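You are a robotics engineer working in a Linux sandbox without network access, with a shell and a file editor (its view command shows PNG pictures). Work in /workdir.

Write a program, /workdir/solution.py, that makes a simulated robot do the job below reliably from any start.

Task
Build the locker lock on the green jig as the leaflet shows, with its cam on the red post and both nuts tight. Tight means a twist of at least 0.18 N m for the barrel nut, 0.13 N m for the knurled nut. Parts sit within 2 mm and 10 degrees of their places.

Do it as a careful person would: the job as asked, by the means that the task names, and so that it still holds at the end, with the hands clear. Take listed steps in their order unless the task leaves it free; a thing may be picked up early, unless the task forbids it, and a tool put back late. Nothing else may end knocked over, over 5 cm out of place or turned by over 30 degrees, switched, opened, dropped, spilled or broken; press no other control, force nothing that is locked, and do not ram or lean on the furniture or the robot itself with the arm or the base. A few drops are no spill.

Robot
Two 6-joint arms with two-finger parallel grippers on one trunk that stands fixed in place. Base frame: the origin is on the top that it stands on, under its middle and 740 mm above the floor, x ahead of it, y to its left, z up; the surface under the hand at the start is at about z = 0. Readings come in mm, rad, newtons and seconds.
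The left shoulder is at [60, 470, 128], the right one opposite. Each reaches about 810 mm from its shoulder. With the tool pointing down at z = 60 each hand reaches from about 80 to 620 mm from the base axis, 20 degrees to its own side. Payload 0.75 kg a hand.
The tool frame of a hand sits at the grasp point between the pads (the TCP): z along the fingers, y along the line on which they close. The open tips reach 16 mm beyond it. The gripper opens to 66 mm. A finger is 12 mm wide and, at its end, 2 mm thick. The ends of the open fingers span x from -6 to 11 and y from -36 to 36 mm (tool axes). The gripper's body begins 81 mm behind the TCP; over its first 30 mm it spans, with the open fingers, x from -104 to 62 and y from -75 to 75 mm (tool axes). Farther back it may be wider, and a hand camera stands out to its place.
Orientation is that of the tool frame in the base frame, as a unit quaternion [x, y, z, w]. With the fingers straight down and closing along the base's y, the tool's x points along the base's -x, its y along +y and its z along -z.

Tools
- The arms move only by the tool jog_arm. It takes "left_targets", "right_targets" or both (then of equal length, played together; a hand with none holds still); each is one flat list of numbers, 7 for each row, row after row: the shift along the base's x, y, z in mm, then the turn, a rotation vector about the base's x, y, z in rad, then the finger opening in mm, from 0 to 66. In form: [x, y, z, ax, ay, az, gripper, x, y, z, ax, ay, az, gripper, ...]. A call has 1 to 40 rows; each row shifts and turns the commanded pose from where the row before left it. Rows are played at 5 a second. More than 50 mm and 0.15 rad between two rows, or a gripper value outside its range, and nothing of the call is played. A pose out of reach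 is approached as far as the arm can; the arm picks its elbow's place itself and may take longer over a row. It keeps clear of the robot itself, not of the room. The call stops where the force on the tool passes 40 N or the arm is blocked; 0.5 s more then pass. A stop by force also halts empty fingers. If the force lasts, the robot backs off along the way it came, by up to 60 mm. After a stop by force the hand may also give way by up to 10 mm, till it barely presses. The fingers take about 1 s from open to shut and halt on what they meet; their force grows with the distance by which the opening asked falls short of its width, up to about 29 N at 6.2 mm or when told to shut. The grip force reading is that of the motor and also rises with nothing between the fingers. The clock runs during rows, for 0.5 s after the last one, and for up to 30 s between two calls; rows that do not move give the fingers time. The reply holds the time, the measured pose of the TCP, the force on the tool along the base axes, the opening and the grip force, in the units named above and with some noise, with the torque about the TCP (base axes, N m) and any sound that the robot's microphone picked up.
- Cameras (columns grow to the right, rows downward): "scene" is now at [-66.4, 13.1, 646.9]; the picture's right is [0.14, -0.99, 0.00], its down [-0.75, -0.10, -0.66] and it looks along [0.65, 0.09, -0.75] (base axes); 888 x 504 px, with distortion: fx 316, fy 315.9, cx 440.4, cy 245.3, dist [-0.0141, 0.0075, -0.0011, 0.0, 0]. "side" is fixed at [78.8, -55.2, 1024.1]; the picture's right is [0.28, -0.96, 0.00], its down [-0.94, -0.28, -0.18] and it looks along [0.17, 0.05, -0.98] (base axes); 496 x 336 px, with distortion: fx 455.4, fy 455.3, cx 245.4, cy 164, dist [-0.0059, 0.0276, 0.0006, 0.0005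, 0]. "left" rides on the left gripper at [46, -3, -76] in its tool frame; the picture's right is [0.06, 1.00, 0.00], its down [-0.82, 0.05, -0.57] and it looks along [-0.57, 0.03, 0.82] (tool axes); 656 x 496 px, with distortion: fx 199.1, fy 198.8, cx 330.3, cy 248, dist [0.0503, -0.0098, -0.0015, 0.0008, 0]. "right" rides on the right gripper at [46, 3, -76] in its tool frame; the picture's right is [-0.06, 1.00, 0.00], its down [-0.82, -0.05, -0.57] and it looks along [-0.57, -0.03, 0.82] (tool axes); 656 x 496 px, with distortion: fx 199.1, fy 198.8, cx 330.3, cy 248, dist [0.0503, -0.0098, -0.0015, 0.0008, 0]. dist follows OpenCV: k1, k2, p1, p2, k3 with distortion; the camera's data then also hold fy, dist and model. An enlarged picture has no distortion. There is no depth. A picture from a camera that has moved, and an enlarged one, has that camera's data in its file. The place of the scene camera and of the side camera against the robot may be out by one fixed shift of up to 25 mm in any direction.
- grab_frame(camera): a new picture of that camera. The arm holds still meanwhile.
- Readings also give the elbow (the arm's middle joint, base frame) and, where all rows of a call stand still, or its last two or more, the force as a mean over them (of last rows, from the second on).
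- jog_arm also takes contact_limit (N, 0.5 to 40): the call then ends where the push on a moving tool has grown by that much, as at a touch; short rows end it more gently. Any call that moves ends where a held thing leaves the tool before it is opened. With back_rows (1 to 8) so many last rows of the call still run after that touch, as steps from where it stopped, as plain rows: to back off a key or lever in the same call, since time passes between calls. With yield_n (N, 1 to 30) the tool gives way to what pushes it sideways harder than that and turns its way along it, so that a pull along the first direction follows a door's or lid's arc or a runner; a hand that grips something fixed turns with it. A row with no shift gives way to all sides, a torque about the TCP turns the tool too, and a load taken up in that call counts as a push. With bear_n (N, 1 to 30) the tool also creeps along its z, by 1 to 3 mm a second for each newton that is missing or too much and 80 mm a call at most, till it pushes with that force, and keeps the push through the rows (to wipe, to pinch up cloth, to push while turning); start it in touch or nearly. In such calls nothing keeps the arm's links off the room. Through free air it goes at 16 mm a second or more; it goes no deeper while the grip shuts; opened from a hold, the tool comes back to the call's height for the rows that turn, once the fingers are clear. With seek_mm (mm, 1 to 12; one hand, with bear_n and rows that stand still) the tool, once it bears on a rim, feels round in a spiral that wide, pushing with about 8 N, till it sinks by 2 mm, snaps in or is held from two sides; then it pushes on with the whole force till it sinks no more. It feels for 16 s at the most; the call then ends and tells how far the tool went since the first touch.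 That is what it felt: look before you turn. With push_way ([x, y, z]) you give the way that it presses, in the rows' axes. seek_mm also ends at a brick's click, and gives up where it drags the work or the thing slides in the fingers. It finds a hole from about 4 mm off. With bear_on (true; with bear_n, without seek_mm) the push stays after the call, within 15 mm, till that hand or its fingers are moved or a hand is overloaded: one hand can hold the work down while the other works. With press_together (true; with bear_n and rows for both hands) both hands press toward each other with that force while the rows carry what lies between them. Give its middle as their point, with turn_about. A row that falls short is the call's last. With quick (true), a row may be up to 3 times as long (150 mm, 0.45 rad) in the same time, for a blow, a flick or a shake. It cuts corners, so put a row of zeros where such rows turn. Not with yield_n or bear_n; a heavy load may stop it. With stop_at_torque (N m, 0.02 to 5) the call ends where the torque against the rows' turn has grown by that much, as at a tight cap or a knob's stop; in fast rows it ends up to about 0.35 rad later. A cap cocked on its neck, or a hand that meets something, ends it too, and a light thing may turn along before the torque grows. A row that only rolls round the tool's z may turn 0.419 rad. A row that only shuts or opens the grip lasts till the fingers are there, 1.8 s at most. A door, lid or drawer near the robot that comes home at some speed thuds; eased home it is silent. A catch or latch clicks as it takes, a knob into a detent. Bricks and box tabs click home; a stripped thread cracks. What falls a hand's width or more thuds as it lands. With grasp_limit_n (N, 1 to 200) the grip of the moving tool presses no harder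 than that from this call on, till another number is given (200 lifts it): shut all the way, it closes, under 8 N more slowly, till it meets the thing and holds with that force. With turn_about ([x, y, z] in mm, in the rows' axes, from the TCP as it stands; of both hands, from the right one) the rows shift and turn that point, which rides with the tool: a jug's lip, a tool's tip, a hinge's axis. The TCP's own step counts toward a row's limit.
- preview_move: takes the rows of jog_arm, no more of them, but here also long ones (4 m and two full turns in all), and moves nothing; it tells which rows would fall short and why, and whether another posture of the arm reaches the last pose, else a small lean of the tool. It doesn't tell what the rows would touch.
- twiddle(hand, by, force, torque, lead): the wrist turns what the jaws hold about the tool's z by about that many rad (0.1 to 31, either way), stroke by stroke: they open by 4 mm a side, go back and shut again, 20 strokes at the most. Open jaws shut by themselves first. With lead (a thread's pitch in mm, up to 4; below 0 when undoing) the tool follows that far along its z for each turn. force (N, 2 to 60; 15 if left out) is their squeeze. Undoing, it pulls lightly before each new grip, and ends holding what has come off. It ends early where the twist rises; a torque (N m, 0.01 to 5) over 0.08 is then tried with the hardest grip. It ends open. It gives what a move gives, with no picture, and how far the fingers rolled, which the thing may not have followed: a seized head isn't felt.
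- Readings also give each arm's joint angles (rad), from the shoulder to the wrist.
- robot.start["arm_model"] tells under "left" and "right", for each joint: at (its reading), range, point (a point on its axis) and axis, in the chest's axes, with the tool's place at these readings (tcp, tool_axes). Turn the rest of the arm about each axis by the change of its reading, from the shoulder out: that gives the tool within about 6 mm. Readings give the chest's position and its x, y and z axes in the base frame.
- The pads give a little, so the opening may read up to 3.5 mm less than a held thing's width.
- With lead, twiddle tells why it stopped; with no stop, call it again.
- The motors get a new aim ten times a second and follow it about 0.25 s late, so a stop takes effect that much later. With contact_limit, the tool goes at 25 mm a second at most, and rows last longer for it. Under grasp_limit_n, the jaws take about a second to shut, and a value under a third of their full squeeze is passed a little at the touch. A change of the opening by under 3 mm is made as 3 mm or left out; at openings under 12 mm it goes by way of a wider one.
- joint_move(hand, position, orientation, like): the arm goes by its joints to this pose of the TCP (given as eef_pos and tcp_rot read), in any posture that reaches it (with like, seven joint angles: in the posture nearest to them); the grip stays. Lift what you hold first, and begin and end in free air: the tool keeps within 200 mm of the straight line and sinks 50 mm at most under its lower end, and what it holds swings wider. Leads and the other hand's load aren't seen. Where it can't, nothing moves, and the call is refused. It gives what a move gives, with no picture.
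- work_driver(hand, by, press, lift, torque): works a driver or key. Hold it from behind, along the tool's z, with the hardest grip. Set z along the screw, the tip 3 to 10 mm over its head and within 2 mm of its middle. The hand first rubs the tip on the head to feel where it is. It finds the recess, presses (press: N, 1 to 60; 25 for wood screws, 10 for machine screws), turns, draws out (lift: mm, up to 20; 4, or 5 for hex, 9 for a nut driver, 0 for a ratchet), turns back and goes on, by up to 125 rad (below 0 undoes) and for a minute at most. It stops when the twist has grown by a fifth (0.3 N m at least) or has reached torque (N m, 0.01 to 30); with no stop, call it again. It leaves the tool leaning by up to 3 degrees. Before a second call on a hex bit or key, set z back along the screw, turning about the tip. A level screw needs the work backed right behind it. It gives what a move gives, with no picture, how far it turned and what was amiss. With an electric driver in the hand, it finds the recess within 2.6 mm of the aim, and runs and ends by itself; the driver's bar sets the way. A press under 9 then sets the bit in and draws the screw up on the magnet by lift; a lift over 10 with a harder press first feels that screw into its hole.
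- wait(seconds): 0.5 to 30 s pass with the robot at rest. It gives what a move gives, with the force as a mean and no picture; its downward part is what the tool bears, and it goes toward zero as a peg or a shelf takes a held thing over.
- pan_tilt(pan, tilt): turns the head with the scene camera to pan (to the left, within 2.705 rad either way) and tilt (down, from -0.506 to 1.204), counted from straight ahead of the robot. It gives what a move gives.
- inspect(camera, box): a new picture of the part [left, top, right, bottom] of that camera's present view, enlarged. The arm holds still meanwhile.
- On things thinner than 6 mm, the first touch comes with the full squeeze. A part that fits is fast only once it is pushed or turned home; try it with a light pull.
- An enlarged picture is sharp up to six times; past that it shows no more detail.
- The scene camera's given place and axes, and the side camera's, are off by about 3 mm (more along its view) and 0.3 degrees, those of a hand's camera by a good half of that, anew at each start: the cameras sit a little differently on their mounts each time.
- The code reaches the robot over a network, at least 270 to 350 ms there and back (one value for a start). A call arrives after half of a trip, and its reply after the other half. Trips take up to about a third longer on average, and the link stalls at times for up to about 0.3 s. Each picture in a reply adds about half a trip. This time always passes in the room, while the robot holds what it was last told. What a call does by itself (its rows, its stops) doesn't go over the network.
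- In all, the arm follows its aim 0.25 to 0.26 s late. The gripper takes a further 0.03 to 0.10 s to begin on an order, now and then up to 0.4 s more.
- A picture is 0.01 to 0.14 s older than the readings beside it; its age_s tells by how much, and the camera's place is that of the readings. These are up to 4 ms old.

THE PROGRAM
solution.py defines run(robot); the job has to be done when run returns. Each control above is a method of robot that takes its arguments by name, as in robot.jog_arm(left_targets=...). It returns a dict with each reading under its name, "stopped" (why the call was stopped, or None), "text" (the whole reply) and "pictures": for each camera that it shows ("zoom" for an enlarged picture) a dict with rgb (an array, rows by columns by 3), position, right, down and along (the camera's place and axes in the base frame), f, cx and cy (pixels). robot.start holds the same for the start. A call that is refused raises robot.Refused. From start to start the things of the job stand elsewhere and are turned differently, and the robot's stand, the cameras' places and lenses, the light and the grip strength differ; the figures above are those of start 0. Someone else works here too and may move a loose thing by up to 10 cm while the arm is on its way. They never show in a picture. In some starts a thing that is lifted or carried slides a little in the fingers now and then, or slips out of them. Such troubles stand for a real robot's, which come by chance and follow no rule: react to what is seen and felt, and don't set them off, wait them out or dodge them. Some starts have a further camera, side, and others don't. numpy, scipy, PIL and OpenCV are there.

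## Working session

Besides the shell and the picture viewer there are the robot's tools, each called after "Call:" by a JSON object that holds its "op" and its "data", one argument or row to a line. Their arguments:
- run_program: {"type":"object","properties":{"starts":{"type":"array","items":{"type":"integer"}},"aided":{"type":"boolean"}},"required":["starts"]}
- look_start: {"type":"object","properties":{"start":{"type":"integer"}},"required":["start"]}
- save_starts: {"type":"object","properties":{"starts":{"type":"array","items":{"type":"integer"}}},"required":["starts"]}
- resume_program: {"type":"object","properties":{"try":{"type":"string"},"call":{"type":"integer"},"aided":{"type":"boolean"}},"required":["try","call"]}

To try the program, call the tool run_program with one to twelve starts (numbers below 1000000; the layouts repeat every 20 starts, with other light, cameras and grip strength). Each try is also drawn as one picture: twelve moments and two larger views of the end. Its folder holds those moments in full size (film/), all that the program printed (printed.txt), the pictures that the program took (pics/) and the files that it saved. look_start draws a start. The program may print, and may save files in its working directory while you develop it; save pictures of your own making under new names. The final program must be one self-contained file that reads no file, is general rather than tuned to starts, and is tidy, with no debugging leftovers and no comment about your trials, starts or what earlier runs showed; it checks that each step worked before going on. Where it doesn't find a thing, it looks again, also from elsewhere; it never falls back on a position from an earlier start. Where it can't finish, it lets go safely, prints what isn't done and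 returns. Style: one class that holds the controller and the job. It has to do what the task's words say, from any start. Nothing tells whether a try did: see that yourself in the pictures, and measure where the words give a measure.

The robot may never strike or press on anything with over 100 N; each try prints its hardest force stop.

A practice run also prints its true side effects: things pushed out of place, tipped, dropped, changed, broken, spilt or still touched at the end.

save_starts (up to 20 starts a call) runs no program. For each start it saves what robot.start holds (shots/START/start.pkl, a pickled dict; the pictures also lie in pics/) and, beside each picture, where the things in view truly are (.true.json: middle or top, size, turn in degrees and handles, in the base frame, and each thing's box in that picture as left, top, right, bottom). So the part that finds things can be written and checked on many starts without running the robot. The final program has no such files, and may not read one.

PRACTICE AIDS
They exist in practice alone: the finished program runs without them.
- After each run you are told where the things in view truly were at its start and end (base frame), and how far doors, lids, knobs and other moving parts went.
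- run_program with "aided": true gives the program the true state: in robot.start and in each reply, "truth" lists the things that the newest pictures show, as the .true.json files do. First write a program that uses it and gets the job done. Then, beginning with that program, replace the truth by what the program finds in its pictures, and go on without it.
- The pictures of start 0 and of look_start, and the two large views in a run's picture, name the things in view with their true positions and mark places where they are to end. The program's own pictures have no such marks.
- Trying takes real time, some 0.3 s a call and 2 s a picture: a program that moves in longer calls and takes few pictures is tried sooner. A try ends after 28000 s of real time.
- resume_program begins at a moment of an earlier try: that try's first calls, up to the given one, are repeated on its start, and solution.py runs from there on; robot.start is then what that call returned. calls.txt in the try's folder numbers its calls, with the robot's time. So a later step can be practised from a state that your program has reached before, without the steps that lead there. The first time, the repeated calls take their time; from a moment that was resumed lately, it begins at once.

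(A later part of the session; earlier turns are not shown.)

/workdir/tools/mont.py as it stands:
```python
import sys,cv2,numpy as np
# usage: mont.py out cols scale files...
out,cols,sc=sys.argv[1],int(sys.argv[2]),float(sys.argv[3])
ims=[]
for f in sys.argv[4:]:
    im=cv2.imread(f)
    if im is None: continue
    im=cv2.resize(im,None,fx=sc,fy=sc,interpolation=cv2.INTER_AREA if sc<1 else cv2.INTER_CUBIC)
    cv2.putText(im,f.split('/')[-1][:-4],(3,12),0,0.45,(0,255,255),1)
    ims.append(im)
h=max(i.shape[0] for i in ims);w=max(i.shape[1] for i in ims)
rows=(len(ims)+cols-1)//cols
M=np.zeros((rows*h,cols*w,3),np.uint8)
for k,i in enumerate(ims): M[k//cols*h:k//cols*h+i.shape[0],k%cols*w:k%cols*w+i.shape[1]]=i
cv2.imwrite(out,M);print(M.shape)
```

```bash
cd /workdir; cat src/a_geom.py src/c_vision.py
```

```text
"""Builds the locker lock on its jig.

Every thing is known by a model of stacked prisms and is located by fitting the model's edges to
enlarged pictures. The scene camera finds the parts; the hand cameras guide picking and fitting.
Lengths are in mm, angles in rad, and a pose is a 4 x 4 matrix.
"""
from types import SimpleNamespace as Record

import cv2
import numpy as np
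from scipy.spatial.transform import Rotation

DEG = np.pi / 180
UP = np.array([0.0, 0.0, 1.0])


# ---------------------------------------------------------------- poses

def pose(place=(0, 0, 0), turn=(0, 0, 0)):
    result = np.eye(4)
    result[:3, :3] = cv2.Rodrigues(np.array(turn, float))[0]
    result[:3, 3] = place
    return result


def spin(angle):
    return pose(turn=(0, 0, angle))


def rise(height):
    return pose((0, 0, height))


def inv(frame):
    result = np.eye(4)
    result[:3, :3] = frame[:3, :3].T
    result[:3, 3] = -frame[:3, 3] @ frame[:3, :3]
    return result


def apply(frame, points):
    return np.asarray(points, float) @ frame[:3, :3].T + frame[:3, 3]


def moved(frame, step):
    """The frame shifted by step[:3] and turned about its own origin by step[3:]."""
    result = pose(frame[:3, 3] + step[:3], step[3:])
    result[:3, :3] = result[:3, :3] @ frame[:3, :3]
    return result


def gap(start, end):
    """The step that moves one frame onto another."""
    turn = Rotation.from_matrix(end[:3, :3] @ start[:3, :3].T).as_rotvec()
    return np.concatenate([end[:3, 3] - start[:3, 3], turn])


def norm(vectors):
    return np.linalg.norm(vectors, axis=-1)


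def unit(vectors):
    return vectors / np.maximum(norm(vectors), 1e-9)[..., None]


def wrap(angle, period=2 * np.pi):
    return (angle + period / 2) % period - period / 2


def yaw_of(frame):
    return np.arctan2(frame[1, 0] - frame[0, 1], frame[0, 0] + frame[1, 1])


def tilt_of(frame):
    return np.arccos(np.clip(frame[2, 2], -1, 1))


def heading(angle):
    return np.stack([np.cos(angle), np.sin(angle), 0 * np.asarray(angle)], -1)


# ---------------------------------------------------------------- shapes

def outline(radius=np.inf, flats=(), at=(0, 0), corner=0.0):
    """A convex outline: a disc cut by flats (direction, distance), with corners rounded so much."""
    flats = np.array(flats, float).reshape(-1, 2)
    at = np.array([*at, 0.0])
    normals = heading(flats[:, 0])
    return Record(radius=radius, at=at, corner=corner, normals=normals, limits=flats[:, 1] + normals @ at)


def oblong(length, width, at=(0, 0), corner=0.0):
    return outline(flats=[(k * np.pi / 2, (width if k % 2 else length) / 2) for k in range(4)], at=at, corner=corner)


def hexagon(across, at=(0, 0), turn=0.0):
    return outline(flats=[(turn + k * np.pi / 3, across / 2) for k in range(6)], at=at)


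def double_d(radius, across):
    return outline(radius, [(np.pi / 2, across / 2), (-np.pi / 2, across / 2)])


def prism(low, high, shape, holes=(), chamfer=0.0, bevel=0.0, trust=1.0):
    """An upright solid. A chamfer cuts its top edge, a bevel rounds all; trust weighs its edges."""
    return Record(low=low, high=high, shape=shape, holes=holes, chamfer=chamfer, bevel=bevel, trust=trust,
                  normals=np.vstack([shape.normals, UP, -UP]), limits=np.r_[shape.limits, high - chamfer, -low])


def beyond(shape, points):
    """How far the points lie outside an outline, seen from above."""
    result = norm((points - shape.at)[..., :2]) - shape.radius
    if len(shape.limits):
        result = np.maximum(result, (points @ shape.normals.T - shape.limits).max(-1))
    return result


def trace(shape, step):
    """Points along an outline with their outward normals, and its sharp corners."""
    points, normals, corners = [], [], []
    if np.isfinite(shape.radius):
        count = max(16, 4 * int(np.pi * shape.radius / step / 2))
        out = heading((np.arange(count) + 0.5) * 2 * np.pi / count)
        out = out[beyond(shape, shape.at + shape.radius * out) < 1e-6]
        points.append(shape.at + shape.radius * out)
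        normals.append(out)
    distances = shape.limits - shape.normals @ shape.at
    for out, distance in zip(shape.normals, distances):
        along = np.cross(UP, out)
        ahead = shape.normals @ along > 1e-6
        ends = (distances - distance * shape.normals @ out)[ahead] / (shape.normals @ along)[ahead]
        half = min([np.sqrt(shape.radius ** 2 - distance ** 2), *ends])
        count = max(2, int(2 * (half - shape.corner) / step + 0.37))
        places = ((np.arange(count) + 0.5) / count * 2 - 1) * (half - shape.corner)
        points.append(shape.at + distance * out + places[:, None] * along)
        normals.append(np.tile(out, (count, 1)))
        if not shape.corner and not np.isfinite(shape.radius):
            corners.append(shape.at + distance * out + half * along)
    return np.vstack(points), np.vstack(normals), corners


def body(step, *prisms):
    """A model: its prisms, and points along their level edges with the normals of both faces."""
    rows = []

    def ring(points, height, walls, face, solid, rounded=False):
        same = np.ones((len(points), 1))
        centres = points + height * UP - solid.bevel * (walls + face * UP)
        rows.append(np.hstack([centres, walls, same * [face, solid.bevel, rounded or solid.bevel > 0, solid.trust]]))

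    for solid in prisms:
        points, walls, solid.corners = trace(solid.shape, step)
        ring(points, solid.low, walls, -1, solid)
        ring(points - solid.chamfer * walls, solid.high, walls, 1, solid)
        if solid.chamfer:
            ring(points, solid.high - solid.chamfer, walls, 1, solid, rounded=True)
        for hole in solid.holes:
            points, walls, _ = trace(hole, step)
            ring(points, solid.low, -walls, -1, solid)
            ring(points, solid.high, -walls, 1, solid)
    rows = np.vstack(rows)
    keep = rows[:, 9] > 0
    for solid in prisms:
        flush = np.where(rows[:, 6] > 0, solid.high, solid.low) == rows[:, 2]
        inside = beyond(solid.shape, rows[:, :3] + 0.05 * rows[:, 3:6]) < -solid.chamfer
        for hole in solid.holes:
            inside &= beyond(hole, rows[:, :3] + 0.05 * rows[:, 3:6]) > 0
            keep &= ~((np.where(rows[:, 6] > 0, solid.low, solid.high) == rows[:, 2])
                      & (np.abs(beyond(hole, rows[:, :3])) < 0.01))
        keep &= ~(flush & inside)
    rows = rows[keep]
    return Record(prisms=prisms, step=step, points=rows[:, :3], walls=rows[:, 3:6], faces=rows[:, 6],
                  bevels=rows[:, 7], rounded=rows[:, 8] > 0, trust=rows[:, 9],
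                  height=max(solid.high for solid in prisms))


def crossing(shape, normals, limits, points, rays, grow):
    """Where the rays enter and leave a convex solid, as shares of their lengths."""
    enter, leave = np.zeros(len(points)), np.ones(len(points))
    if len(limits):
        speed = rays @ normals.T + 1e-12
        at = (limits + grow - points @ normals.T) / speed
        enter = np.maximum(enter, np.where(speed < 0, at, 0).max(1))
        leave = np.minimum(leave, np.where(speed > 0, at, 1).min(1))
    if np.isfinite(shape.radius):
        start, flat = (points - shape.at)[:, :2], rays[:, :2]
        square = (flat ** 2).sum(1) + 1e-12
        middle = -(start * flat).sum(1) / square
        half = np.sqrt(np.maximum(middle ** 2 - ((start ** 2).sum(1) - (shape.radius + grow) ** 2) / square, 0))
        enter, leave = np.maximum(enter, middle - half), np.minimum(leave, middle + half)
    return enter, leave


def hidden(model, points, eye, grow):
    """Which points the model, grown by so much, hides from the eye."""
    result = np.zeros(len(points), bool)
    rays = eye - points
    for solid in model.prisms:
        enter, leave = crossing(solid.shape, solid.normals, solid.limits, points, rays, grow - 0.5 * solid.bevel)
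        hit = leave > enter
        for hole in solid.holes:
            first, last = crossing(hole, hole.normals, hole.limits, points, rays, -grow)
            hit &= (enter < first) | (leave > last)
        result |= hit
    return result


def edges(model, eye):
    """The model's edges that the eye sees: points, directions and weights."""
    sight = unit(eye - model.points)
    along = np.cross(UP, model.walls)
    faces = model.faces[:, None] * UP
    wall_seen, face_seen = (sight * model.walls).sum(1), (sight * faces).sum(1)
    out = unit(np.cross(along, sight))
    out *= np.sign((out * (model.walls + faces)).sum(1))[:, None]
    keep = np.where(model.rounded, wall_seen * face_seen < 0, (wall_seen > 0) | (face_seen > 0))
    points, directions = [(model.points + model.bevels[:, None] * out)[keep]], [along[keep]]
    weights = [model.trust[keep]]
    for solid in model.prisms:
        shape, feet = solid.shape, np.reshape(solid.corners, (-1, 3))
        count = int((solid.high - solid.chamfer - solid.low) / model.step / 2 + 0.37)
        if not solid.trust or not count:
            continue
        to_eye = (eye - shape.at)[:2]
        if norm(to_eye) > shape.radius:
            sides = np.arctan2(to_eye[1], to_eye[0]) + np.array([-1, 1]) * np.arccos(shape.radius / norm(to_eye))
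            feet = shape.at + shape.radius * heading(sides)
            feet = feet[beyond(shape, feet) < 1e-6]
        elif solid.bevel and len(feet):
            signs = np.sign(feet - shape.at)
            facing = (eye - feet) * signs
            out = unit(np.cross(UP, eye - feet))
            out *= np.sign((out * signs).sum(1))[:, None]
            feet = (feet + solid.bevel * (out - signs))[facing[:, 0] * facing[:, 1] < 0]
        heights = solid.low + (np.arange(count) + 0.5) / count * (solid.high - solid.chamfer - solid.low)
        points.append((feet[:, None] + heights[:, None] * UP).reshape(-1, 3))
        directions.append(np.tile(UP, (len(points[-1]), 1)))
        weights.append(np.full(len(points[-1]), solid.trust))
    points, directions, weights = np.vstack(points), np.vstack(directions), np.concatenate(weights)
    seen = ~hidden(model, points, eye, -0.03)
    return points[seen], directions[seen], weights[seen]


# ---------------------------------------------------------------- pictures

def make_view(picture):
    """An enlarged picture with its camera, smoothed a little, and the grain of its gradients."""
    frame = np.eye(4)
    axes = np.array([picture["right"], picture["down"], picture["along"]]).T
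    frame[:3, :3] = Rotation.from_matrix(axes).as_matrix()
    frame[:3, 3] = picture["position"]
    image = cv2.GaussianBlur(np.asarray(picture["rgb"], np.float32), (0, 0), 0.7)
    grain = float(np.quantile(norm(image[::3, 2::3] - image[::3, :-2:3]), 0.4))
    return Record(image=image, frame=frame, f=picture["f"], centre=np.array([picture["cx"], picture["cy"]]),
                  size=np.array(image.shape[1::-1]), grain=max(grain, 0.8), maps={})


def project(view, points):
    local = apply(inv(view.frame), points)
    return view.centre + view.f * local[..., :2] / np.maximum(local[..., 2:], 1.0)


def ray(view, pixels):
    flat = (np.asarray(pixels, float) - view.centre) / view.f
    return np.concatenate([flat, np.ones_like(flat[..., :1])], -1) @ view.frame[:3, :3].T


def on_level(view, pixels, height):
    """Where the pixels' rays meet a level plane."""
    rays, eye = ray(view, pixels), view.frame[:3, 3]
    return eye + rays * (height - eye[2]) / rays[..., 2:]


def colours(view, pixels):
    grid = np.asarray(pixels, np.float32)
    flat = cv2.remap(view.image, grid.reshape(len(grid), -1, 2), None, cv2.INTER_LINEAR,
                     borderMode=cv2.BORDER_REPLICATE)
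    return flat.reshape(*grid.shape[:-1], 3)


def sketch(view, model, frame, screens=(), margin=3):
    """The model's edges as the view shows them. Screens are (model, pose) that may stand in front."""
    eye = view.frame[:3, 3]
    local, directions, weights = edges(model, apply(inv(frame), eye))
    points = apply(frame, local)
    pixels = project(view, points)
    keep = ((pixels > margin) & (pixels < view.size - 1 - margin)).all(1)
    for screen, place in screens:
        back = inv(place)
        keep &= ~hidden(screen, apply(back, points), apply(back, eye), getattr(screen, "halo", -0.3))
    along = project(view, points + 0.01 * directions @ frame[:3, :3].T) - pixels
    across = unit(along)[:, ::-1] * [1, -1]
    return Record(local=local[keep], points=points[keep], pixels=pixels[keep], across=across[keep],
                  weights=weights[keep], share=weights[keep].sum() / max(weights.sum(), 1e-9))


def edge_candidates(view, drawn, reach, most=4):
    """Offsets and strengths (0 to 1) of the sharp picture edges that run beside each drawn point."""
    offsets = np.arange(-reach - 5, reach + 6)
    along = drawn.across[:, ::-1] * [1, -1]
    grid = (drawn.pixels[:, None, None] + offsets[:, None, None] * drawn.across[:, None, None]
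            + np.array([-2.4, -1.2, 0, 1.2, 2.4])[:, None] * along[:, None, None])
    patch = colours(view, grid)
    profile = patch.mean(2)
    slope = norm(profile[:, 2:] - profile[:, :-2])
    askew = norm(patch[:, 5:-5, 4] - patch[:, 5:-5, 0]) / 2.4
    middle, before, after = slope[:, 4:-4], slope[:, 3:-5], slope[:, 5:-3]
    sharp = np.maximum(middle - np.maximum(np.minimum(slope[:, :-8], slope[:, 8:]), 1.5 * askew), 0)
    sharp = np.where((middle > before) & (middle >= after), sharp, 0) / view.grain
    places = offsets[5:-5] + 0.5 * (after - before) / np.maximum(2 * middle - before - after, 1e-6)
    best = np.argsort(-sharp, axis=1)[:, :most]
    sharp = np.take_along_axis(sharp, best, 1)
    places = np.clip(np.take_along_axis(places, best, 1), -reach - 1, reach + 1)
    return places, 0.7 * sharp ** 2 / (sharp ** 2 + 2.0) + 0.3 * sharp / (sharp + 8.0)


def pixel_rates(view, drawn, origin):
    """How fast each drawn point crosses its edge as the model moves and turns about the origin."""
    local = apply(inv(view.frame), drawn.points)
    depth = local[:, 2:]
    inward = -(drawn.across * local[:, :2]).sum(1, keepdims=True) / depth
    shift = (view.f / depth * np.hstack([drawn.across, inward])) @ view.frame[:3, :3].T
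    return np.hstack([shift, np.cross(drawn.points - origin, shift)])


def fit(view, model, frame, spread, screens=(), reaches=(8, 3, 2), anchor=None):
    """Moves the model onto the picture's edges.

    spread tells how far the pose is thought to lie from the anchor, along and about each axis.
    The result holds the pose, the share of the edges that were found (score) and the pose's doubt.
    """
    anchor = frame if anchor is None else anchor
    prior = np.diag(1 / np.square(spread))
    result = Record(pose=frame, score=0.0, share=0.0, doubt=np.array(spread, float))
    for reach in reaches:
        drawn = sketch(view, model, frame, screens)
        if len(drawn.points) < 12:
            return Record(pose=frame, score=0.0, share=0.0, doubt=np.array(spread, float))
        places, strengths = edge_candidates(view, drawn, reach)
        rates = pixel_rates(view, drawn, frame[:3, 3])
        pull, step = prior @ gap(frame, anchor), np.zeros(6)
        for width in np.geomspace(0.5 * reach, max(0.6, 0.12 * reach), 8):
            likely = strengths * np.exp(-0.5 * ((places - (rates @ step)[:, None]) / width) ** 2)
            shares = likely / (0.15 + likely.sum(1, keepdims=True)) * strengths * drawn.weights[:, None]
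            shares /= (1.0 + width) ** 2
            firmness = rates.T * shares.sum(1) @ rates + prior
            step = np.linalg.solve(firmness, rates.T @ (shares * places).sum(1) + pull)
        frame = moved(frame, step)
        found = (strengths * np.exp(-0.5 * (places - (rates @ step)[:, None]) ** 2)).max(1)
        result = Record(pose=frame, score=float(np.average(found, weights=drawn.weights)), share=drawn.share,
                        doubt=np.sqrt(np.diag(np.linalg.inv(firmness))))
    return result


def edge_maps(view, shrink):
    """For eight directions, how near a sharp edge is to each pixel of the shrunken picture."""
    if shrink not in view.maps:
        small = cv2.resize(view.image, None, fx=1 / shrink, fy=1 / shrink, interpolation=cv2.INTER_AREA)
        small = small - cv2.GaussianBlur(small, (0, 0), 2.0) * 0.8
        dx, dy = cv2.Sobel(small, -1, 1, 0, scale=0.25), cv2.Sobel(small, -1, 0, 1, scale=0.25)
        xx, yy, xy = (dx * dx).sum(2), (dy * dy).sum(2), (dx * dy).sum(2)
        power, angle = np.hypot(xx - yy, 2 * xy), 0.5 * np.arctan2(2 * xy, xx - yy)
        columns, rows = np.meshgrid(*(np.arange(n, dtype=np.float32) for n in power.shape[::-1]))
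        crest = np.ones(power.shape, bool)
        for side in (-1.2, 1.2):
            beside = cv2.remap(power, columns + side * np.cos(angle), rows + side * np.sin(angle), cv2.INTER_LINEAR)
            crest &= power >= beside
        sharp = np.sqrt(power) / view.grain
        strength = crest * (0.7 * sharp ** 2 / (sharp ** 2 + 6.0) + 0.3 * sharp / (sharp + 12.0))
        maps = [strength * np.maximum(np.cos(2 * (angle - k * np.pi / 8)), 0) ** 2 for k in range(8)]
        view.maps[shrink] = [cv2.GaussianBlur(cv2.dilate(m, np.ones((3, 3))), (0, 0), 0.8) for m in maps]
    return view.maps[shrink]


def slide(view, model, frame, radius, screens=(), shrink=2, most=2):
    """The best (score, pose) that come of sliding the model across the view by up to radius mm."""
    drawn = sketch(view, model, frame, screens, margin=-40)
    if len(drawn.points) < 12:
        return []
    maps = edge_maps(view, shrink)
    middle = drawn.points.mean(0)
    depth = apply(inv(view.frame), middle)[2]
    span = int(radius * view.f / depth / shrink) + 1
    every = max(1, len(drawn.points) // 110)
    cells = np.round((drawn.pixels[::every] + 0.5) / shrink - 0.5).astype(int) - span
    kinds = np.round(np.arctan2(drawn.across[::every, 1], drawn.across[::every, 0]) * 8 / np.pi).astype(int) % 8
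    weights = (drawn.weights[::every] / drawn.weights[::every].sum()).tolist()
    side = 2 * span + 1
    total = np.zeros((side, side), np.float32)
    for (left, top), kind, weight in zip(cells.tolist(), kinds, weights):
        piece = maps[kind][max(top, 0):max(top + side, 0), max(left, 0):max(left + side, 0)]
        row, column = max(-top, 0), max(-left, 0)
        if piece.size:
            total[row:row + piece.shape[0], column:column + piece.shape[1]] += weight * piece
    results = []
    for _ in range(most):
        _, score, _, cell = cv2.minMaxLoc(total)
        cv2.circle(total, cell, 4, 0, -1)
        shift = view.frame[:3, :2] @ (np.array(cell) - span) * shrink * depth / view.f
        results.append((score, pose(shift) @ frame))
    return results


def search(view, model, guesses, radius, spread, screens=(), shrink=2, tries=4):
    """The best fit that starts from any of the guessed poses, each slid by up to radius mm."""
    starts = [start for guess in guesses for start in slide(view, model, guess, radius, screens, shrink)]
    starts.sort(key=lambda start: -start[0])
    fits = [fit(view, model, frame, spread, screens, (4 * shrink, 4, 2)) for _, frame in starts[:tries]]
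    return max(fits, key=lambda found: found.score, default=Record(pose=guesses[0], score=0.0, share=0.0))
```

```bash
cd /workdir; cat tools/dev.py tools/explore.py tools/cal_jig.py tools/cal_parts.py; cat solution.py
```

```text
import sys,json,pickle,time,glob,os
import numpy as np,cv2
np.set_printoptions(suppress=True,linewidth=220,precision=2)
for _f in sorted(glob.glob('/workdir/src/[a-d]*.py')): exec(compile(open(_f).read(),_f,'exec'),globals())
def load(path):
    path=path.replace('.png','').replace('.json','')
    c=json.load(open(path+'.json')); c['rgb']=cv2.imread(path+'.png')[:,:,::-1]; return make_view(c)
def draw(view,items,screens=(),crop=None,size=None,gamma=.7,text=''):
    im=(255*(np.clip(view.image,0,255)[:,:,::-1]/255)**gamma).astype(np.uint8).copy()
    D=[sketch(view,m,T,screens) for m,T in items]
    o=np.zeros(2)
    if crop is not None and len(D[0].pixels):
        px=D[0].pixels; c=(px.min(0)+px.max(0))/2; r=int((px.max(0)-px.min(0)).max()/2+crop); o=np.round(c-r)
        im=cv2.warpAffine(im,np.array([[1,0,-o[0]],[0,1,-o[1]]]),(2*r,2*r))
    s=1 if size is None else size/im.shape[1]
    im=cv2.resize(im,None,fx=s,fy=s,interpolation=cv2.INTER_CUBIC if s>1 else cv2.INTER_AREA)
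    for d,col in zip(D,[(0,255,0),(255,0,255),(0,255,255),(255,255,0),(0,0,255)]*5):
        for p in ((d.pixels-o+.5)*s-.5): cv2.circle(im,tuple(int(a) for a in np.round(p*16)),12,col,-1,cv2.LINE_AA,4)
    cv2.putText(im,text,(3,12),0,.45,(0,255,255),1)
    return im
def mont(ims,cols,out='/tmp/a.png'):
    h=max(i.shape[0] for i in ims);w=max(i.shape[1] for i in ims); rows=(len(ims)+cols-1)//cols
    M=np.zeros((rows*h,cols*w,3),np.uint8)
    for k,i in enumerate(ims): M[k//cols*h:k//cols*h+i.shape[0],k%cols*w:k%cols*w+i.shape[1]]=i
    cv2.imwrite(out,M)
def show(T): 
    return f"{T[:3,3].round(2)} yaw {yaw_of(T)/DEG:.1f} lean {(T[:2,2]/DEG).round(1)}"
def d6(g): return np.r_[g[:3],g[3:]/DEG].round(2)
def calibrate(build,par,views,poses,fixed=(),rounds=4,sig=1.0,screens=None,spread=(5,5,5,.05,.05,.05),verbose=True):
    """fit model dimensions over many views"""
    names=[k for k in par if k not in fixed]; p0=dict(par)
    for it in range(rounds):
        M=build(**par); Ms=[build(**{**par,k:par[k]+1e-5}) for k in names]
        H=np.eye(len(names))/sig**2; b=np.array([(p0[k]-par[k])/sig**2 for k in names]); sc=[]
        for i,v in enumerate(views):
            S=screens[i] if screens else ()
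            r=fit(v,M,poses[i],spread,S,(4,2)); poses[i]=r.pose; sc.append(r.score)
            d=sketch(v,M,r.pose,S); pl,st=edge_candidates(v,d,4); wd=max(.8,2.0-.4*it)
            L=st*np.exp(-.5*(pl/wd)**2); sh=L/(.15+L.sum(1,keepdims=True))*st; w=sh.sum(1); y=(sh*pl).sum(1)
            J=pixel_rates(v,d,r.pose[:3,3]); K=[]
            for m in Ms:
                e=sketch(v,m,r.pose,S)
                K.append(((e.pixels-d.pixels)*d.across).sum(1)/1e-5 if len(e.pixels)==len(d.pixels) else 0*w)
            K=np.array(K).T; A=np.linalg.inv(J.T*w@J+np.diag(1/np.square(spread))); C=K.T*w@J
            H+=K.T*w@K-C@A@C.T; b+=K.T@y-C@A@(J.T@y)
        dx=np.linalg.solve(H,b)
        for k,x in zip(names,dx): par[k]+=x*1.3
    sd=np.sqrt(np.diag(np.linalg.inv(H)))
    if verbose: print('scores',np.array(sc)); print(', '.join(f'{k}={par[k]:.2f}({s:.2f})' for k,s in zip(names,sd)))
    return par
def plot(series,title='',size=(420,320)):
    W,H=size; im=np.full((H,W,3),255,np.uint8); X=np.concatenate([s[0] for s in series]);Y=np.concatenate([s[1] for s in series])
    x0,x1,y0,y1=X.min(),X.max()+1e-9,Y.min(),Y.max()+1e-9; f=lambda x,y:(int(30+(x-x0)/(x1-x0)*(W-40)),int(H-20-(y-y0)/(y1-y0)*(H-40)))
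    def ticks(a,b):
        s=10**np.floor(np.log10((b-a)/3)); s*=[k for k in (1,2,5,10) if (b-a)/s/k<9][0]; return np.arange(np.ceil(a/s)*s,b,s)
    for t in ticks(x0,x1): cv2.line(im,f(t,y0),f(t,y1),(220,220,220)); cv2.putText(im,f'{t:g}',(f(t,y0)[0]-8,H-5),0,.35,(0,0,0))
    for t in ticks(y0,y1): cv2.line(im,f(x0,t),f(x1,t),(220,220,220)); cv2.putText(im,f'{t:.3g}',(0,f(x0,t)[1]),0,.35,(0,0,0))
    for s,c in zip(series,[(200,0,0),(0,0,220),(0,150,0),(200,0,200),(0,150,200),(0,0,0)]*3):
        for x,y in zip(*s): cv2.circle(im,f(x,y),2,c,-1)
    cv2.putText(im,title,(40,12),0,.45,(0,0,0)); return im
import numpy as np, time, os, pickle
from scipy.spatial.transform import Rotation as Rot
DOWN=np.diag([-1.,1,-1])
def Rz(a): return Rot.from_rotvec([0,0,a]).as_matrix()
class X:
    def __init__(s,robot):
        s.r=robot; s.last=robot.start; s.log=[]; s.g={'left':66,'right':66}
        s.cmd={h:s.pose(h) for h in s.g}
    def pose(s,h): return np.array(s.last[h+'_eef_pos']),Rot.from_quat(s.last[h+'_tcp_rot']).as_matrix()
    def go(s,h,p,R=None,g=None,still=1,**k):
        p0,R0=s.cmd[h]; p=np.array(p,float); R=R0 if R is None else R
        if g is not None: s.g[h]=g
        w=Rot.from_matrix(R@R0.T).as_rotvec(); d=p-p0
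        n=int(max(np.linalg.norm(d)/35,np.linalg.norm(w)/.14))+1
        t=time.time()
        s.last=s.r.jog_arm(**{h+'_targets':[*map(float,d/n),*map(float,w/n),s.g[h]]*n+[0,0,0,0,0,0,s.g[h]]*still},**k)
        s.cmd[h]=(p,R); pm,Rm=s.pose(h)
        print(h,p.round(1),(pm-p).round(1),np.degrees(Rot.from_matrix(Rm@R.T).as_rotvec()).round(1),s.last[h+'_force'],s.last['stopped'],round(time.time()-t,1))
        s.log.append(('go',h,p,R,{k:v for k,v in s.last.items() if k!='pictures'}))
    def pic(s,h,box=None):
        t=time.time()
        r=s.r.grab_frame(camera=h) if box is None else s.r.inspect(camera=h,box=box)
        p=list(r['pictures'].values())[0]; s.log.append(('pic',h,p)); print('pic',round(time.time()-t,1))
B=lambda z,u=330,v=215:[u-328/z,v-248/z,u+328/z,v+248/z]

def box_at(p,P,z):
    d=np.array(P,float)-p['position']; u=p['cx']+p['f']*(d@p['right'])/(d@p['along']); v=p['cy']+p['f']*(d@p['down'])/(d@p['along'])
    h,w=p['rgb'].shape[:2]
    return [float(a) for a in (u-w/2/z,v-h/2/z,u+w/2/z,v+h/2/z)]
def Ry(a): return Rot.from_rotvec([0,a,0]).as_matrix()
def Rx(a): return Rot.from_rotvec([a,0,0]).as_matrix()
class Kin:
    def __init__(s,start,h):
        m=start['arm_model'][h]; s.i=[0,1,3,4,5,6]
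        s.q0=np.array(m['at'])[s.i]; s.P=np.array(m['point'])[s.i]+start['chest position']; s.A=np.array(m['axis'])[s.i]; s.A/=np.linalg.norm(s.A,axis=1)[:,None]
        s.t=np.array(m['tcp'])+start['chest position']; s.R=Rot.from_matrix(np.array(m['tool_axes']).T).as_matrix()
    def fk(s,q):
        R=np.eye(3);t=np.zeros(3);ax=[];pt=[]
        for a,p,d in zip(s.A,s.P,q-s.q0):
            ax.append(R@a);pt.append(R@p+t)
            r=Rot.from_rotvec(a*d).as_matrix(); t=t+R@(p-r@p); R=R@r
        p=R@s.t+t; ax=np.array(ax)
        return p,R@s.R,np.vstack([np.cross(ax,p-np.array(pt)).T,ax.T])
    def ik(s,p,R,q):
        q=np.array(q,float)
        for _ in range(12):
            a,b,J=s.fk(q); q+=np.linalg.solve(J,np.r_[p-a,Rot.from_matrix(R@b.T).as_rotvec()])
        return q
from dev import *
def jig(x0=-42,x1=62,w=136,bx0=-31,bx1=51,by=56,bh=12,ba=7.6,bb=8.8,px=50.,pl=10.,pw=14.,ph=50.4,ky=46.,kl=27.8,kw=14,kh=33.7,pr=3.,pinh=42.9,pt=1.9,pinm=41.4,cr=13.,ch=28,bev=1.7,bl=7.9,bw=2.45,blh=37,top=8.):
    return body(2.0,prism(0,top,oblong(x1-x0,w,((x0+x1)/2,0)),bevel=bev),
      *[prism(top,bh,hexagon(bb,(x,y),np.pi/2),chamfer=(bb-ba)/2) for x in(bx0,bx1) for y in (-by,by)],
      prism(top,ph,oblong(pl,pw,(px,0))),
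      *[prism(top,kh,oblong(kl,kw,(0,y))) for y in(-ky,ky)],
      *[prism(kh,pinm,outline(pr,at=(0,y)),bevel=.01) for y in(-ky,ky)],
      *[prism(pinh-.01,pinh,outline(pt,at=(0,y))) for y in(-ky,ky)],
      prism(top,ch,outline(cr)),prism(ch,blh,oblong(bl,bw)))
import inspect
par={k:v.default for k,v in inspect.signature(jig).parameters.items()}
M=jig()
V=[load('/workdir/runs/002_start0/pics/010_zoom')]+[load(f'/workdir/runs/003_start0/pics/{n:03d}_zoom') for n in (4,8,11,15,18,22)]
P=[search(v,M,[pose((318,-11,0))@spin(a*DEG) for a in (-5,0,5)],20,(9,9,9,.1,.1,.1),shrink=4).pose for v in V]
par=calibrate(jig,par,V,P,fixed=('top','w'),rounds=8)
M=jig(**par)
for T in P: print(show(T))
from dev import *
import inspect
def washer(R=16.,r=11.5,h=2.): return body(.7,prism(0,h,outline(R),[outline(r)]))
def drive(R=10.5,s=8.5,h=2.): return body(.6,prism(0,h,outline(R),[oblong(s,s)]))
def cam(R=10.5,s=8.5,h=3.,L=56.,w=19.): return body(.8,prism(0,h,outline(R),[oblong(s,s)]),prism(0,h,oblong(L-5,w,((L+5)/2,0),4)))
def nut(a=27.,r=11.,h=7.): return body(.7,prism(0,h,hexagon(a),[outline(r)]))
def knurl(R=10.9,r=3.,h=9.): return body(.6,prism(0,h,outline(R),[outline(r)]))
def plate(w=44.,l=110.,h=2.5,r=11.3,a=20.,py=46.,pr=3.3): return body(1.2,prism(0,h,oblong(w,l,corner=5),[double_d(r,a),outline(pr,at=(0,py)),outline(pr,at=(0,-py))]))
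def plug(R=10.5,h1=3.,r=8.,h2=20.5,c=1.0,cz=1.7,s=8.,h3=25.,sr=3.,h=35.,sc=1.): return body(.5,prism(0,h1,outline(R)),prism(h1,h2-cz,outline(r),bevel=.01),prism(h2-.01,h2,outline(r-c)),prism(h1,h2-.01,outline(r-c),trust=0),prism(h2,h3,oblong(s,s)),prism(h3,h,outline(sr),chamfer=sc))
def barrel(R=14.5,h1=2.5,r=11.,a=19.8,h2=16.,rt=9.9,ri=8.4,h=17.): return body(.6,prism(0,h1,outline(R),[outline(ri)]),prism(h1,h2,double_d(r,a),[outline(ri)]),prism(h2,h,outline(rt),[outline(ri)]))
S=lambda n:f'../runs/002_start0/pics/{n:03d}_zoom'; H=lambda *n:[f'../runs/004_start0/pics/{k:03d}_zoom' for k in n]
jobs=[(washer,(277,-140,19),0,[S(13)]+H(3,6),('R','h')),(drive,(287,-194,19),10,[S(13)]+H(8,11),('R',)),(cam,(293,-249,19),10,[S(13)]+H(13,16),('R',)),
(nut,(420,-125,0),-144,[S(14)]+H(18,21),('a',)),(knurl,(421,-323,0),0,[S(15)]+H(23,26),('R',)),(plate,(337,238,20),-22,[S(12)]+[f'../runs/003_start0/pics/{k:03d}_zoom' for k in (58,60,63)],('l','h')),
(plug,(173,222,0),-6,[S(11)]+H(46,48,51,53),('R',)),(barrel,(219,237,0),83,[S(11)]+H(62,64,67,69),('R',))]
if __name__=='__main__':
  ims=[]
  for b,p,yaw,files,fx in jobs:
    par={k:v.default for k,v in inspect.signature(b).parameters.items()}; M=b(); V=[load(f) for f in files]
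    P=[search(v,M,[pose(p)@spin(yaw*DEG)@rise(z) for z in ((12,16) if v.frame[2,3]>500 else (-4,0,4))],20,(9,9,4,.04,.04,.05),shrink=2,tries=6).pose for v in V]
    print('==',b.__name__); par=calibrate(b,par,V,P,fixed=fx,rounds=8,sig=.5); M=b(**par)
    for T in P: print('   ',show(T))
    ims+=[draw(v,[(M,T)],crop=8,size=380) for v,T in list(zip(V,P))[:4 if b in(plug,barrel) else 2]]
  mont(ims,5)
import sys; sys.path.insert(0,'/workdir/tools')
from explore import *
np.set_printoptions(suppress=True,linewidth=250,precision=1)
def run(robot):
    x=X(robot); h='right'; k=Kin(robot.start,h)
    x.cmd[h]=(x.cmd[h][0],DOWN)
    x.go('left',[280,260,200],DOWN)
    x.go(h,[220,-60,100],DOWN)
    r=np.array([160,410,0.]);r/=np.linalg.norm(r);B=np.array([r,np.cross([0,0,1],r),[0,0,1]])
    def series(name,f,n):
        P=[];t=time.time();c=x.last['clock']
        for i in range(n):
            x.last=f(i); P.append(np.r_[B@(x.pose(h)[0]-x.cmd[h][0]),(B@x.last[h+'_force'])[[0,2]]])
        print(name,round((time.time()-t)/n,2),round((x.last['clock']-c)/n,2)); 
        for row in np.array(P).T: print('  ',' '.join(f'{a:.1f}' for a in row))
    J=lambda rows,**kw: robot.jog_arm(right_targets=[float(a) for r in rows for a in (list(r)+[0]*6)[:6]+[40]],**kw)
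    series('zero',lambda i:J([[0]]),14)
    series('tiny',lambda i:J([[0.01]]),14)
    series('0.3',lambda i:J([[0,0,.3*(-1)**i]]),14)
    series('wait',lambda i:robot.wait(seconds=.5),8)
    series('updown',lambda i:J([[0,0,5*(-1)**i]]*4),14)
    series('down1',lambda i:J([[0,0,-1.5]]),20)
    series('bear',lambda i:J([[0]],bear_n=2),6); print(x.last['text'][600:])
```

View /workdir/start0/pics/000_scene.png

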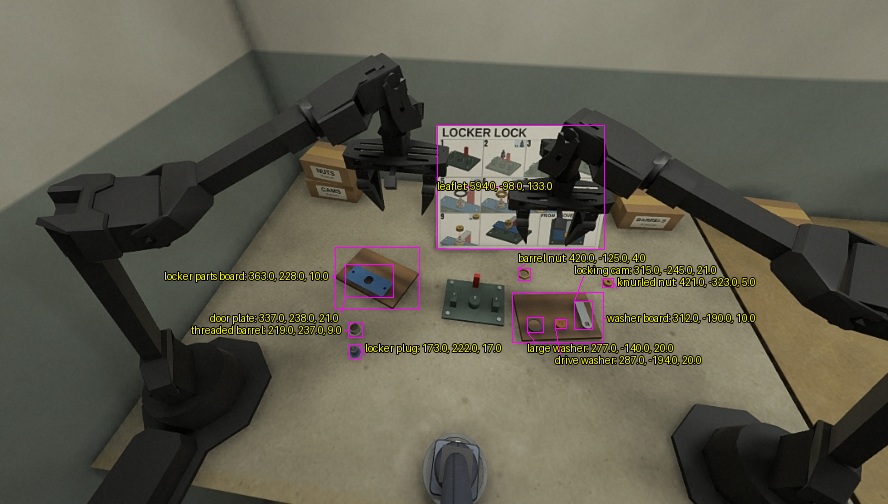

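```bash
cd /workdir; ls runs/*/pics | head -150; cat shots/0/pics/*scene*.true.json | head -c 3000; cat runs/002_start0/calls.txt | head -30
```

```text
runs/002_start0/pics:
000_left.json
000_left.png
000_right.json
000_right.png
000_scene.json
000_scene.png
000_side.json
000_side.png
002_zoom.json
002_zoom.png
003_zoom.json
003_zoom.png
004_zoom.json
004_zoom.png
005_zoom.json
005_zoom.png
006_zoom.json
006_zoom.png
007_zoom.json
007_zoom.png
008_zoom.json
008_zoom.png
010_zoom.json
010_zoom.png
011_zoom.json
011_zoom.png
012_zoom.json
012_zoom.png
013_zoom.json
013_zoom.png
014_zoom.json
014_zoom.png
015_zoom.json
015_zoom.png
016_left.json
016_left.png

runs/003_start0/pics:
000_left.json
000_left.png
000_right.json
000_right.png
000_scene.json
000_scene.png
000_side.json
000_side.png
003_right.json
003_right.png
004_zoom.json
004_zoom.png
007_right.json
007_right.png
008_zoom.json
008_zoom.png
010_right.json
010_right.png
011_zoom.json
011_zoom.png
014_right.json
014_right.png
015_zoom.json
015_zoom.png
017_right.json
017_right.png
018_zoom.json
018_zoom.png
021_right.json
021_right.png
022_zoom.json
022_zoom.png
024_zoom.json
024_zoom.png
026_zoom.json
026_zoom.png
029_zoom.json
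029_zoom.png
031_zoom.json
031_zoom.png
033_zoom.json
033_zoom.png
036_zoom.json
036_zoom.png
038_zoom.json
038_zoom.png
042_zoom.json
042_zoom.png
045_zoom.json
045_zoom.png
047_zoom.json
047_zoom.png
050_zoom.json
050_zoom.png
052_zoom.json
052_zoom.png
055_zoom.json
055_zoom.png
058_zoom.json
058_zoom.png
060_zoom.json
060_zoom.png
063_zoom.json
063_zoom.png

runs/004_start0/pics:
000_left.json
000_left.png
000_right.json
000_right.png
000_scene.json
000_scene.png
000_side.json
000_side.png
003_zoom.json
003_zoom.png
006_zoom.json
006_zoom.png
008_zoom.json
008_zoom.png
011_zoom.json
011_zoom.png
013_zoom.json
013_zoom.png
016_zoom.json
016_zoom.png
018_zoom.json
018_zoom.png
021_zoom.json
021_zoom.png
023_zoom.json
023_zoom.png
026_zoom.json
026_zoom.png
028_zoom.json
028_zoom.png
031_zoom.json
031_zoom.png
033_zoom.json
033_zoom.png
036_zoom.json
036_zoom.png
038_scene.json
038_scene.png
039_left.json
039_left.png
041_scene.json
041_scene.png
042_left.json
042_left.png
046_zoom.json
{"time_s": 0.0, "things": [{"name": "locker plug", "centre": [173.0, 222.0, 17.0], "size": [21.0, 21.0, 35.0], "yaw": -6.0, "tilt": 0, "foot_top_z": [0.0, 35.0], "box": [349, 344, 361, 358]}, {"name": "threaded barrel", "centre": [219.0, 237.0, 9.0], "size": [29.0, 29.0, 17.0], "yaw": 173.0, "tilt": 0, "foot_top_z": [0.0, 17.0], "box": [348, 322, 362, 337]}, {"name": "door plate", "centre": [337.0, 238.0, 21.0], "size": [110.0, 44.0, 2.0], "yaw": -112.0, "tilt": 0, "foot_top_z": [20.0, 23.0], "box": [345, 264, 393, 297]}, {"name": "large washer", "centre": [277.0, -140.0, 20.0], "size": [32.0, 32.0, 2.0], "yaw": -80.0, "tilt": 0, "foot_top_z": [19.0, 21.0], "box": [527, 317, 543, 332]}, {"name": "drive washer", "centre": [287.0, -194.0, 20.0], "size": [21.0, 21.0, 2.0], "yaw": -80.0, "tilt":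 0, "foot_top_z": [19.0, 21.0], "box": [555, 319, 566, 328]}, {"name": "locking cam", "centre": [315.0, -245.0, 21.0], "size": [21.0, 66.0, 3.0], "yaw": -80.0, "tilt": 0, "foot_top_z": [19.0, 22.0], "box": [574, 301, 592, 329]}, {"name": "barrel nut", "centre": [420.0, -125.0, 4.0], "size": [27.0, 31.0, 7.0], "yaw": -144.0, "tilt": 0, "foot_top_z": [0.0, 7.0], "box": [518, 268, 530, 280]}, {"name": "knurled nut", "centre": [421.0, -323.0, 5.0], "size": [22.0, 22.0, 9.0], "yaw": -96.0, "tilt": 0, "foot_top_z": [0.0, 9.0], "box": [602, 278, 613, 287]}, {"name": "washer board", "centre": [312.0, -190.0, 10.0], "size": [170.0, 110.0, 19.0], "yaw": -80.0, "tilt": 0, "foot_top_z": [0.0, 19.0], "box": [512, 292, 603, 342]}, {"name": "leaflet", "centre": [594.0, -98.0, 133.0], "size": [420.0, 193.0, 265.0], "yaw": -82.0, "tilt": 0, "foot_top_z": [0.0, 265.0], "box": [437, 125, 604, 249]}, {"name": "locker parts board", "centre": [363.0, 228.0, 10.0], "size": [170.0, 110.0, 20.0], "yaw": -112.0, "tilt": 0, "foot_top_z": [0.0, 20.0], "box": [335, 247, 419, 309]}]}1 2.0 s jog_arm
2 2.3 s inspect
3 2.8 s inspect
4 3.3 s inspect
5 3.8 s inspect
6 4.3 s inspect
7 4.7 s inspect
8 5.2 s inspect
9 5.7 s inspect
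10 6.2 s inspect
11 6.7 s inspect
12 7.2 s inspect
13 7.7 s inspect
14 8.2 s inspect
15 8.8 s grab_frame
```

```bash
cd /workdir; python tools/mont.py /tmp/a.png 2 0.9 runs/002_start0/pics/00{2,3,4,5}_zoom.png runs/002_start0/pics/01{0,3}_zoom.png; python tools/mont.py /tmp/b.png 3 0.9 runs/003_start0/pics/003_right.png runs/003_start0/pics/004_zoom.png runs/004_start0/pics/0{06,16,48,64}_zoom.png
```

```text
(1362, 1598, 3)
(904, 1770, 3)
```

View /tmp/a.png

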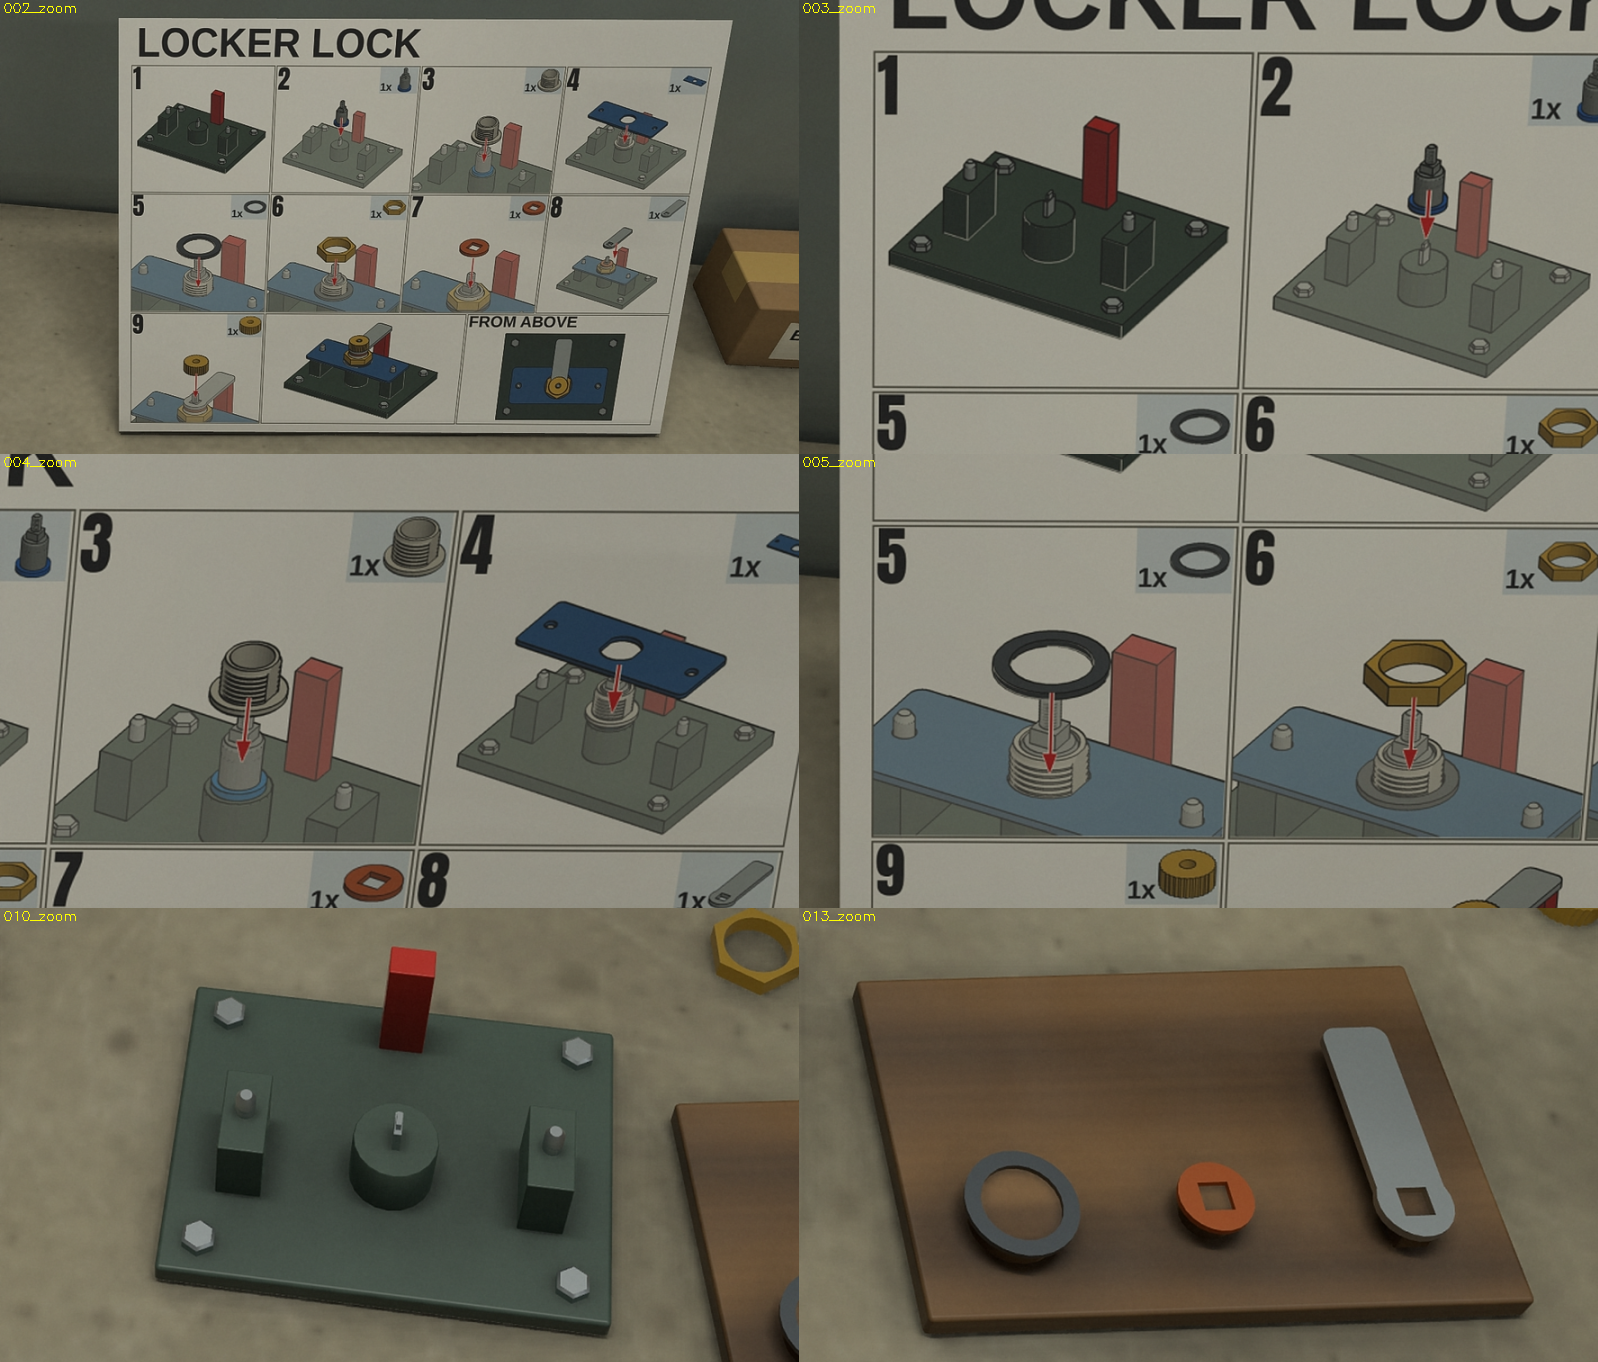

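View /tmp/b.png

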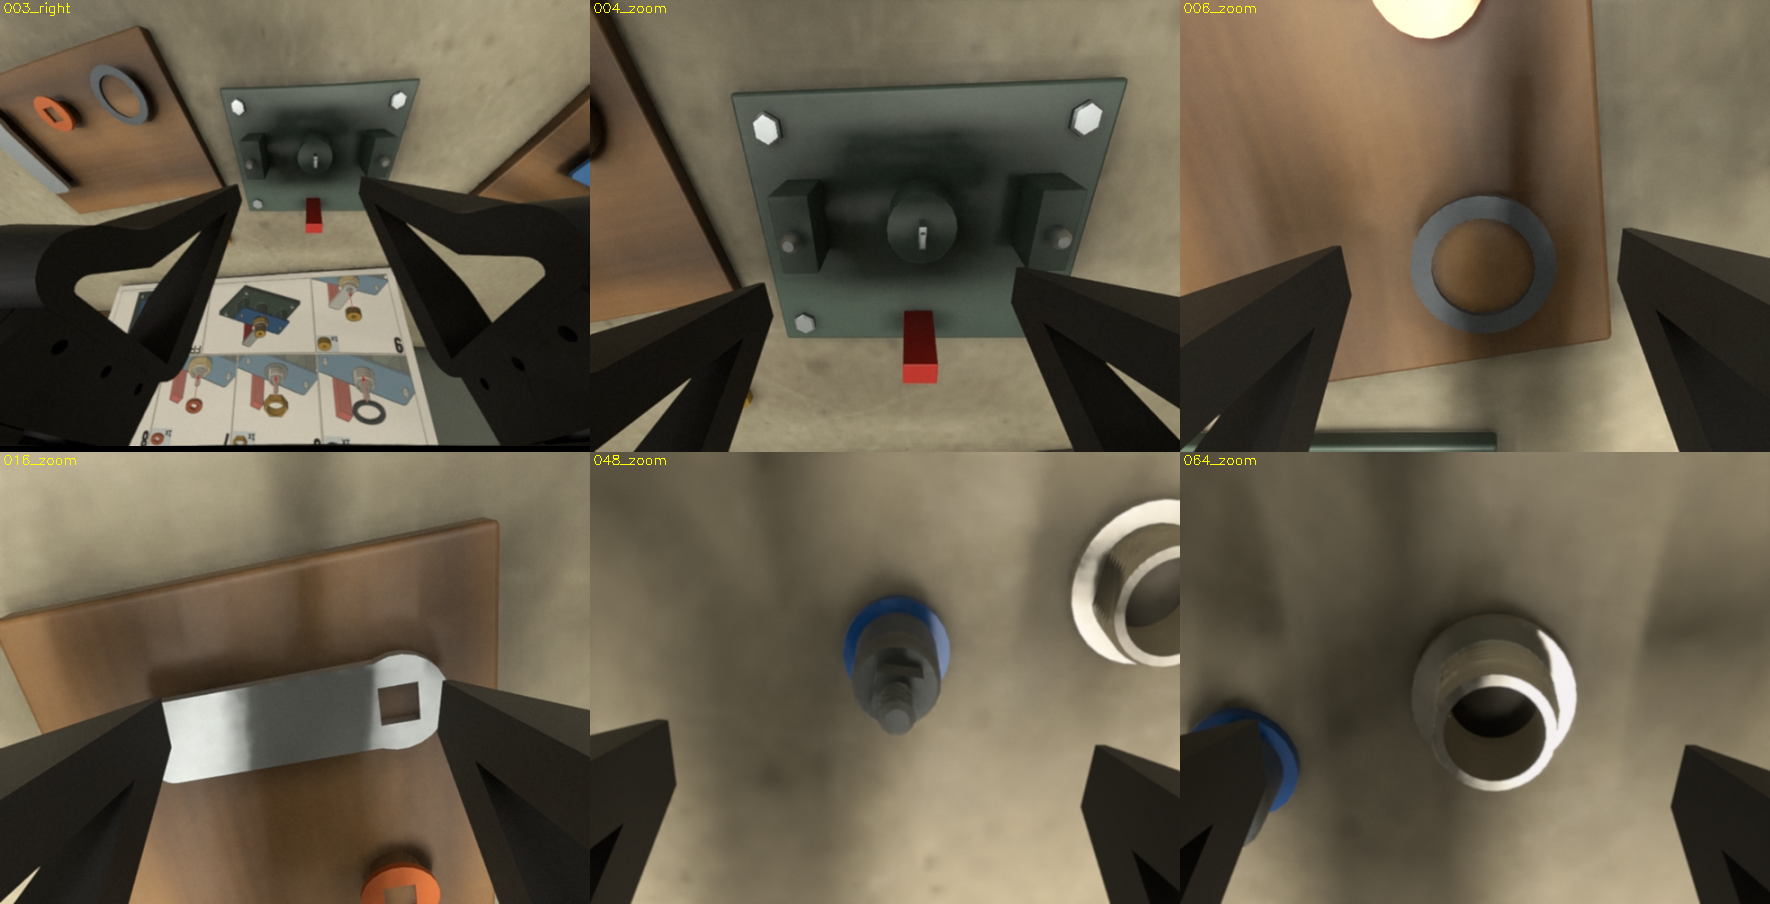

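```bash
cd /workdir; python - <<'E'
import cv2,numpy as np
ims=[]
for n in range(20):
    im=cv2.imread(f'shots/{n}/pics/000_scene.png')[120:,150:750].copy(); cv2.putText(im,str(n),(5,20),0,.7,(0,255,255),2); ims.append(cv2.resize(im,None,fx=.8,fy=.8,interpolation=cv2.INTER_AREA))
cv2.imwrite('/tmp/a.png',np.vstack([np.hstack(ims[i:i+4]) for i in range(0,20,4)]))
E
```

```text
(no output)
```

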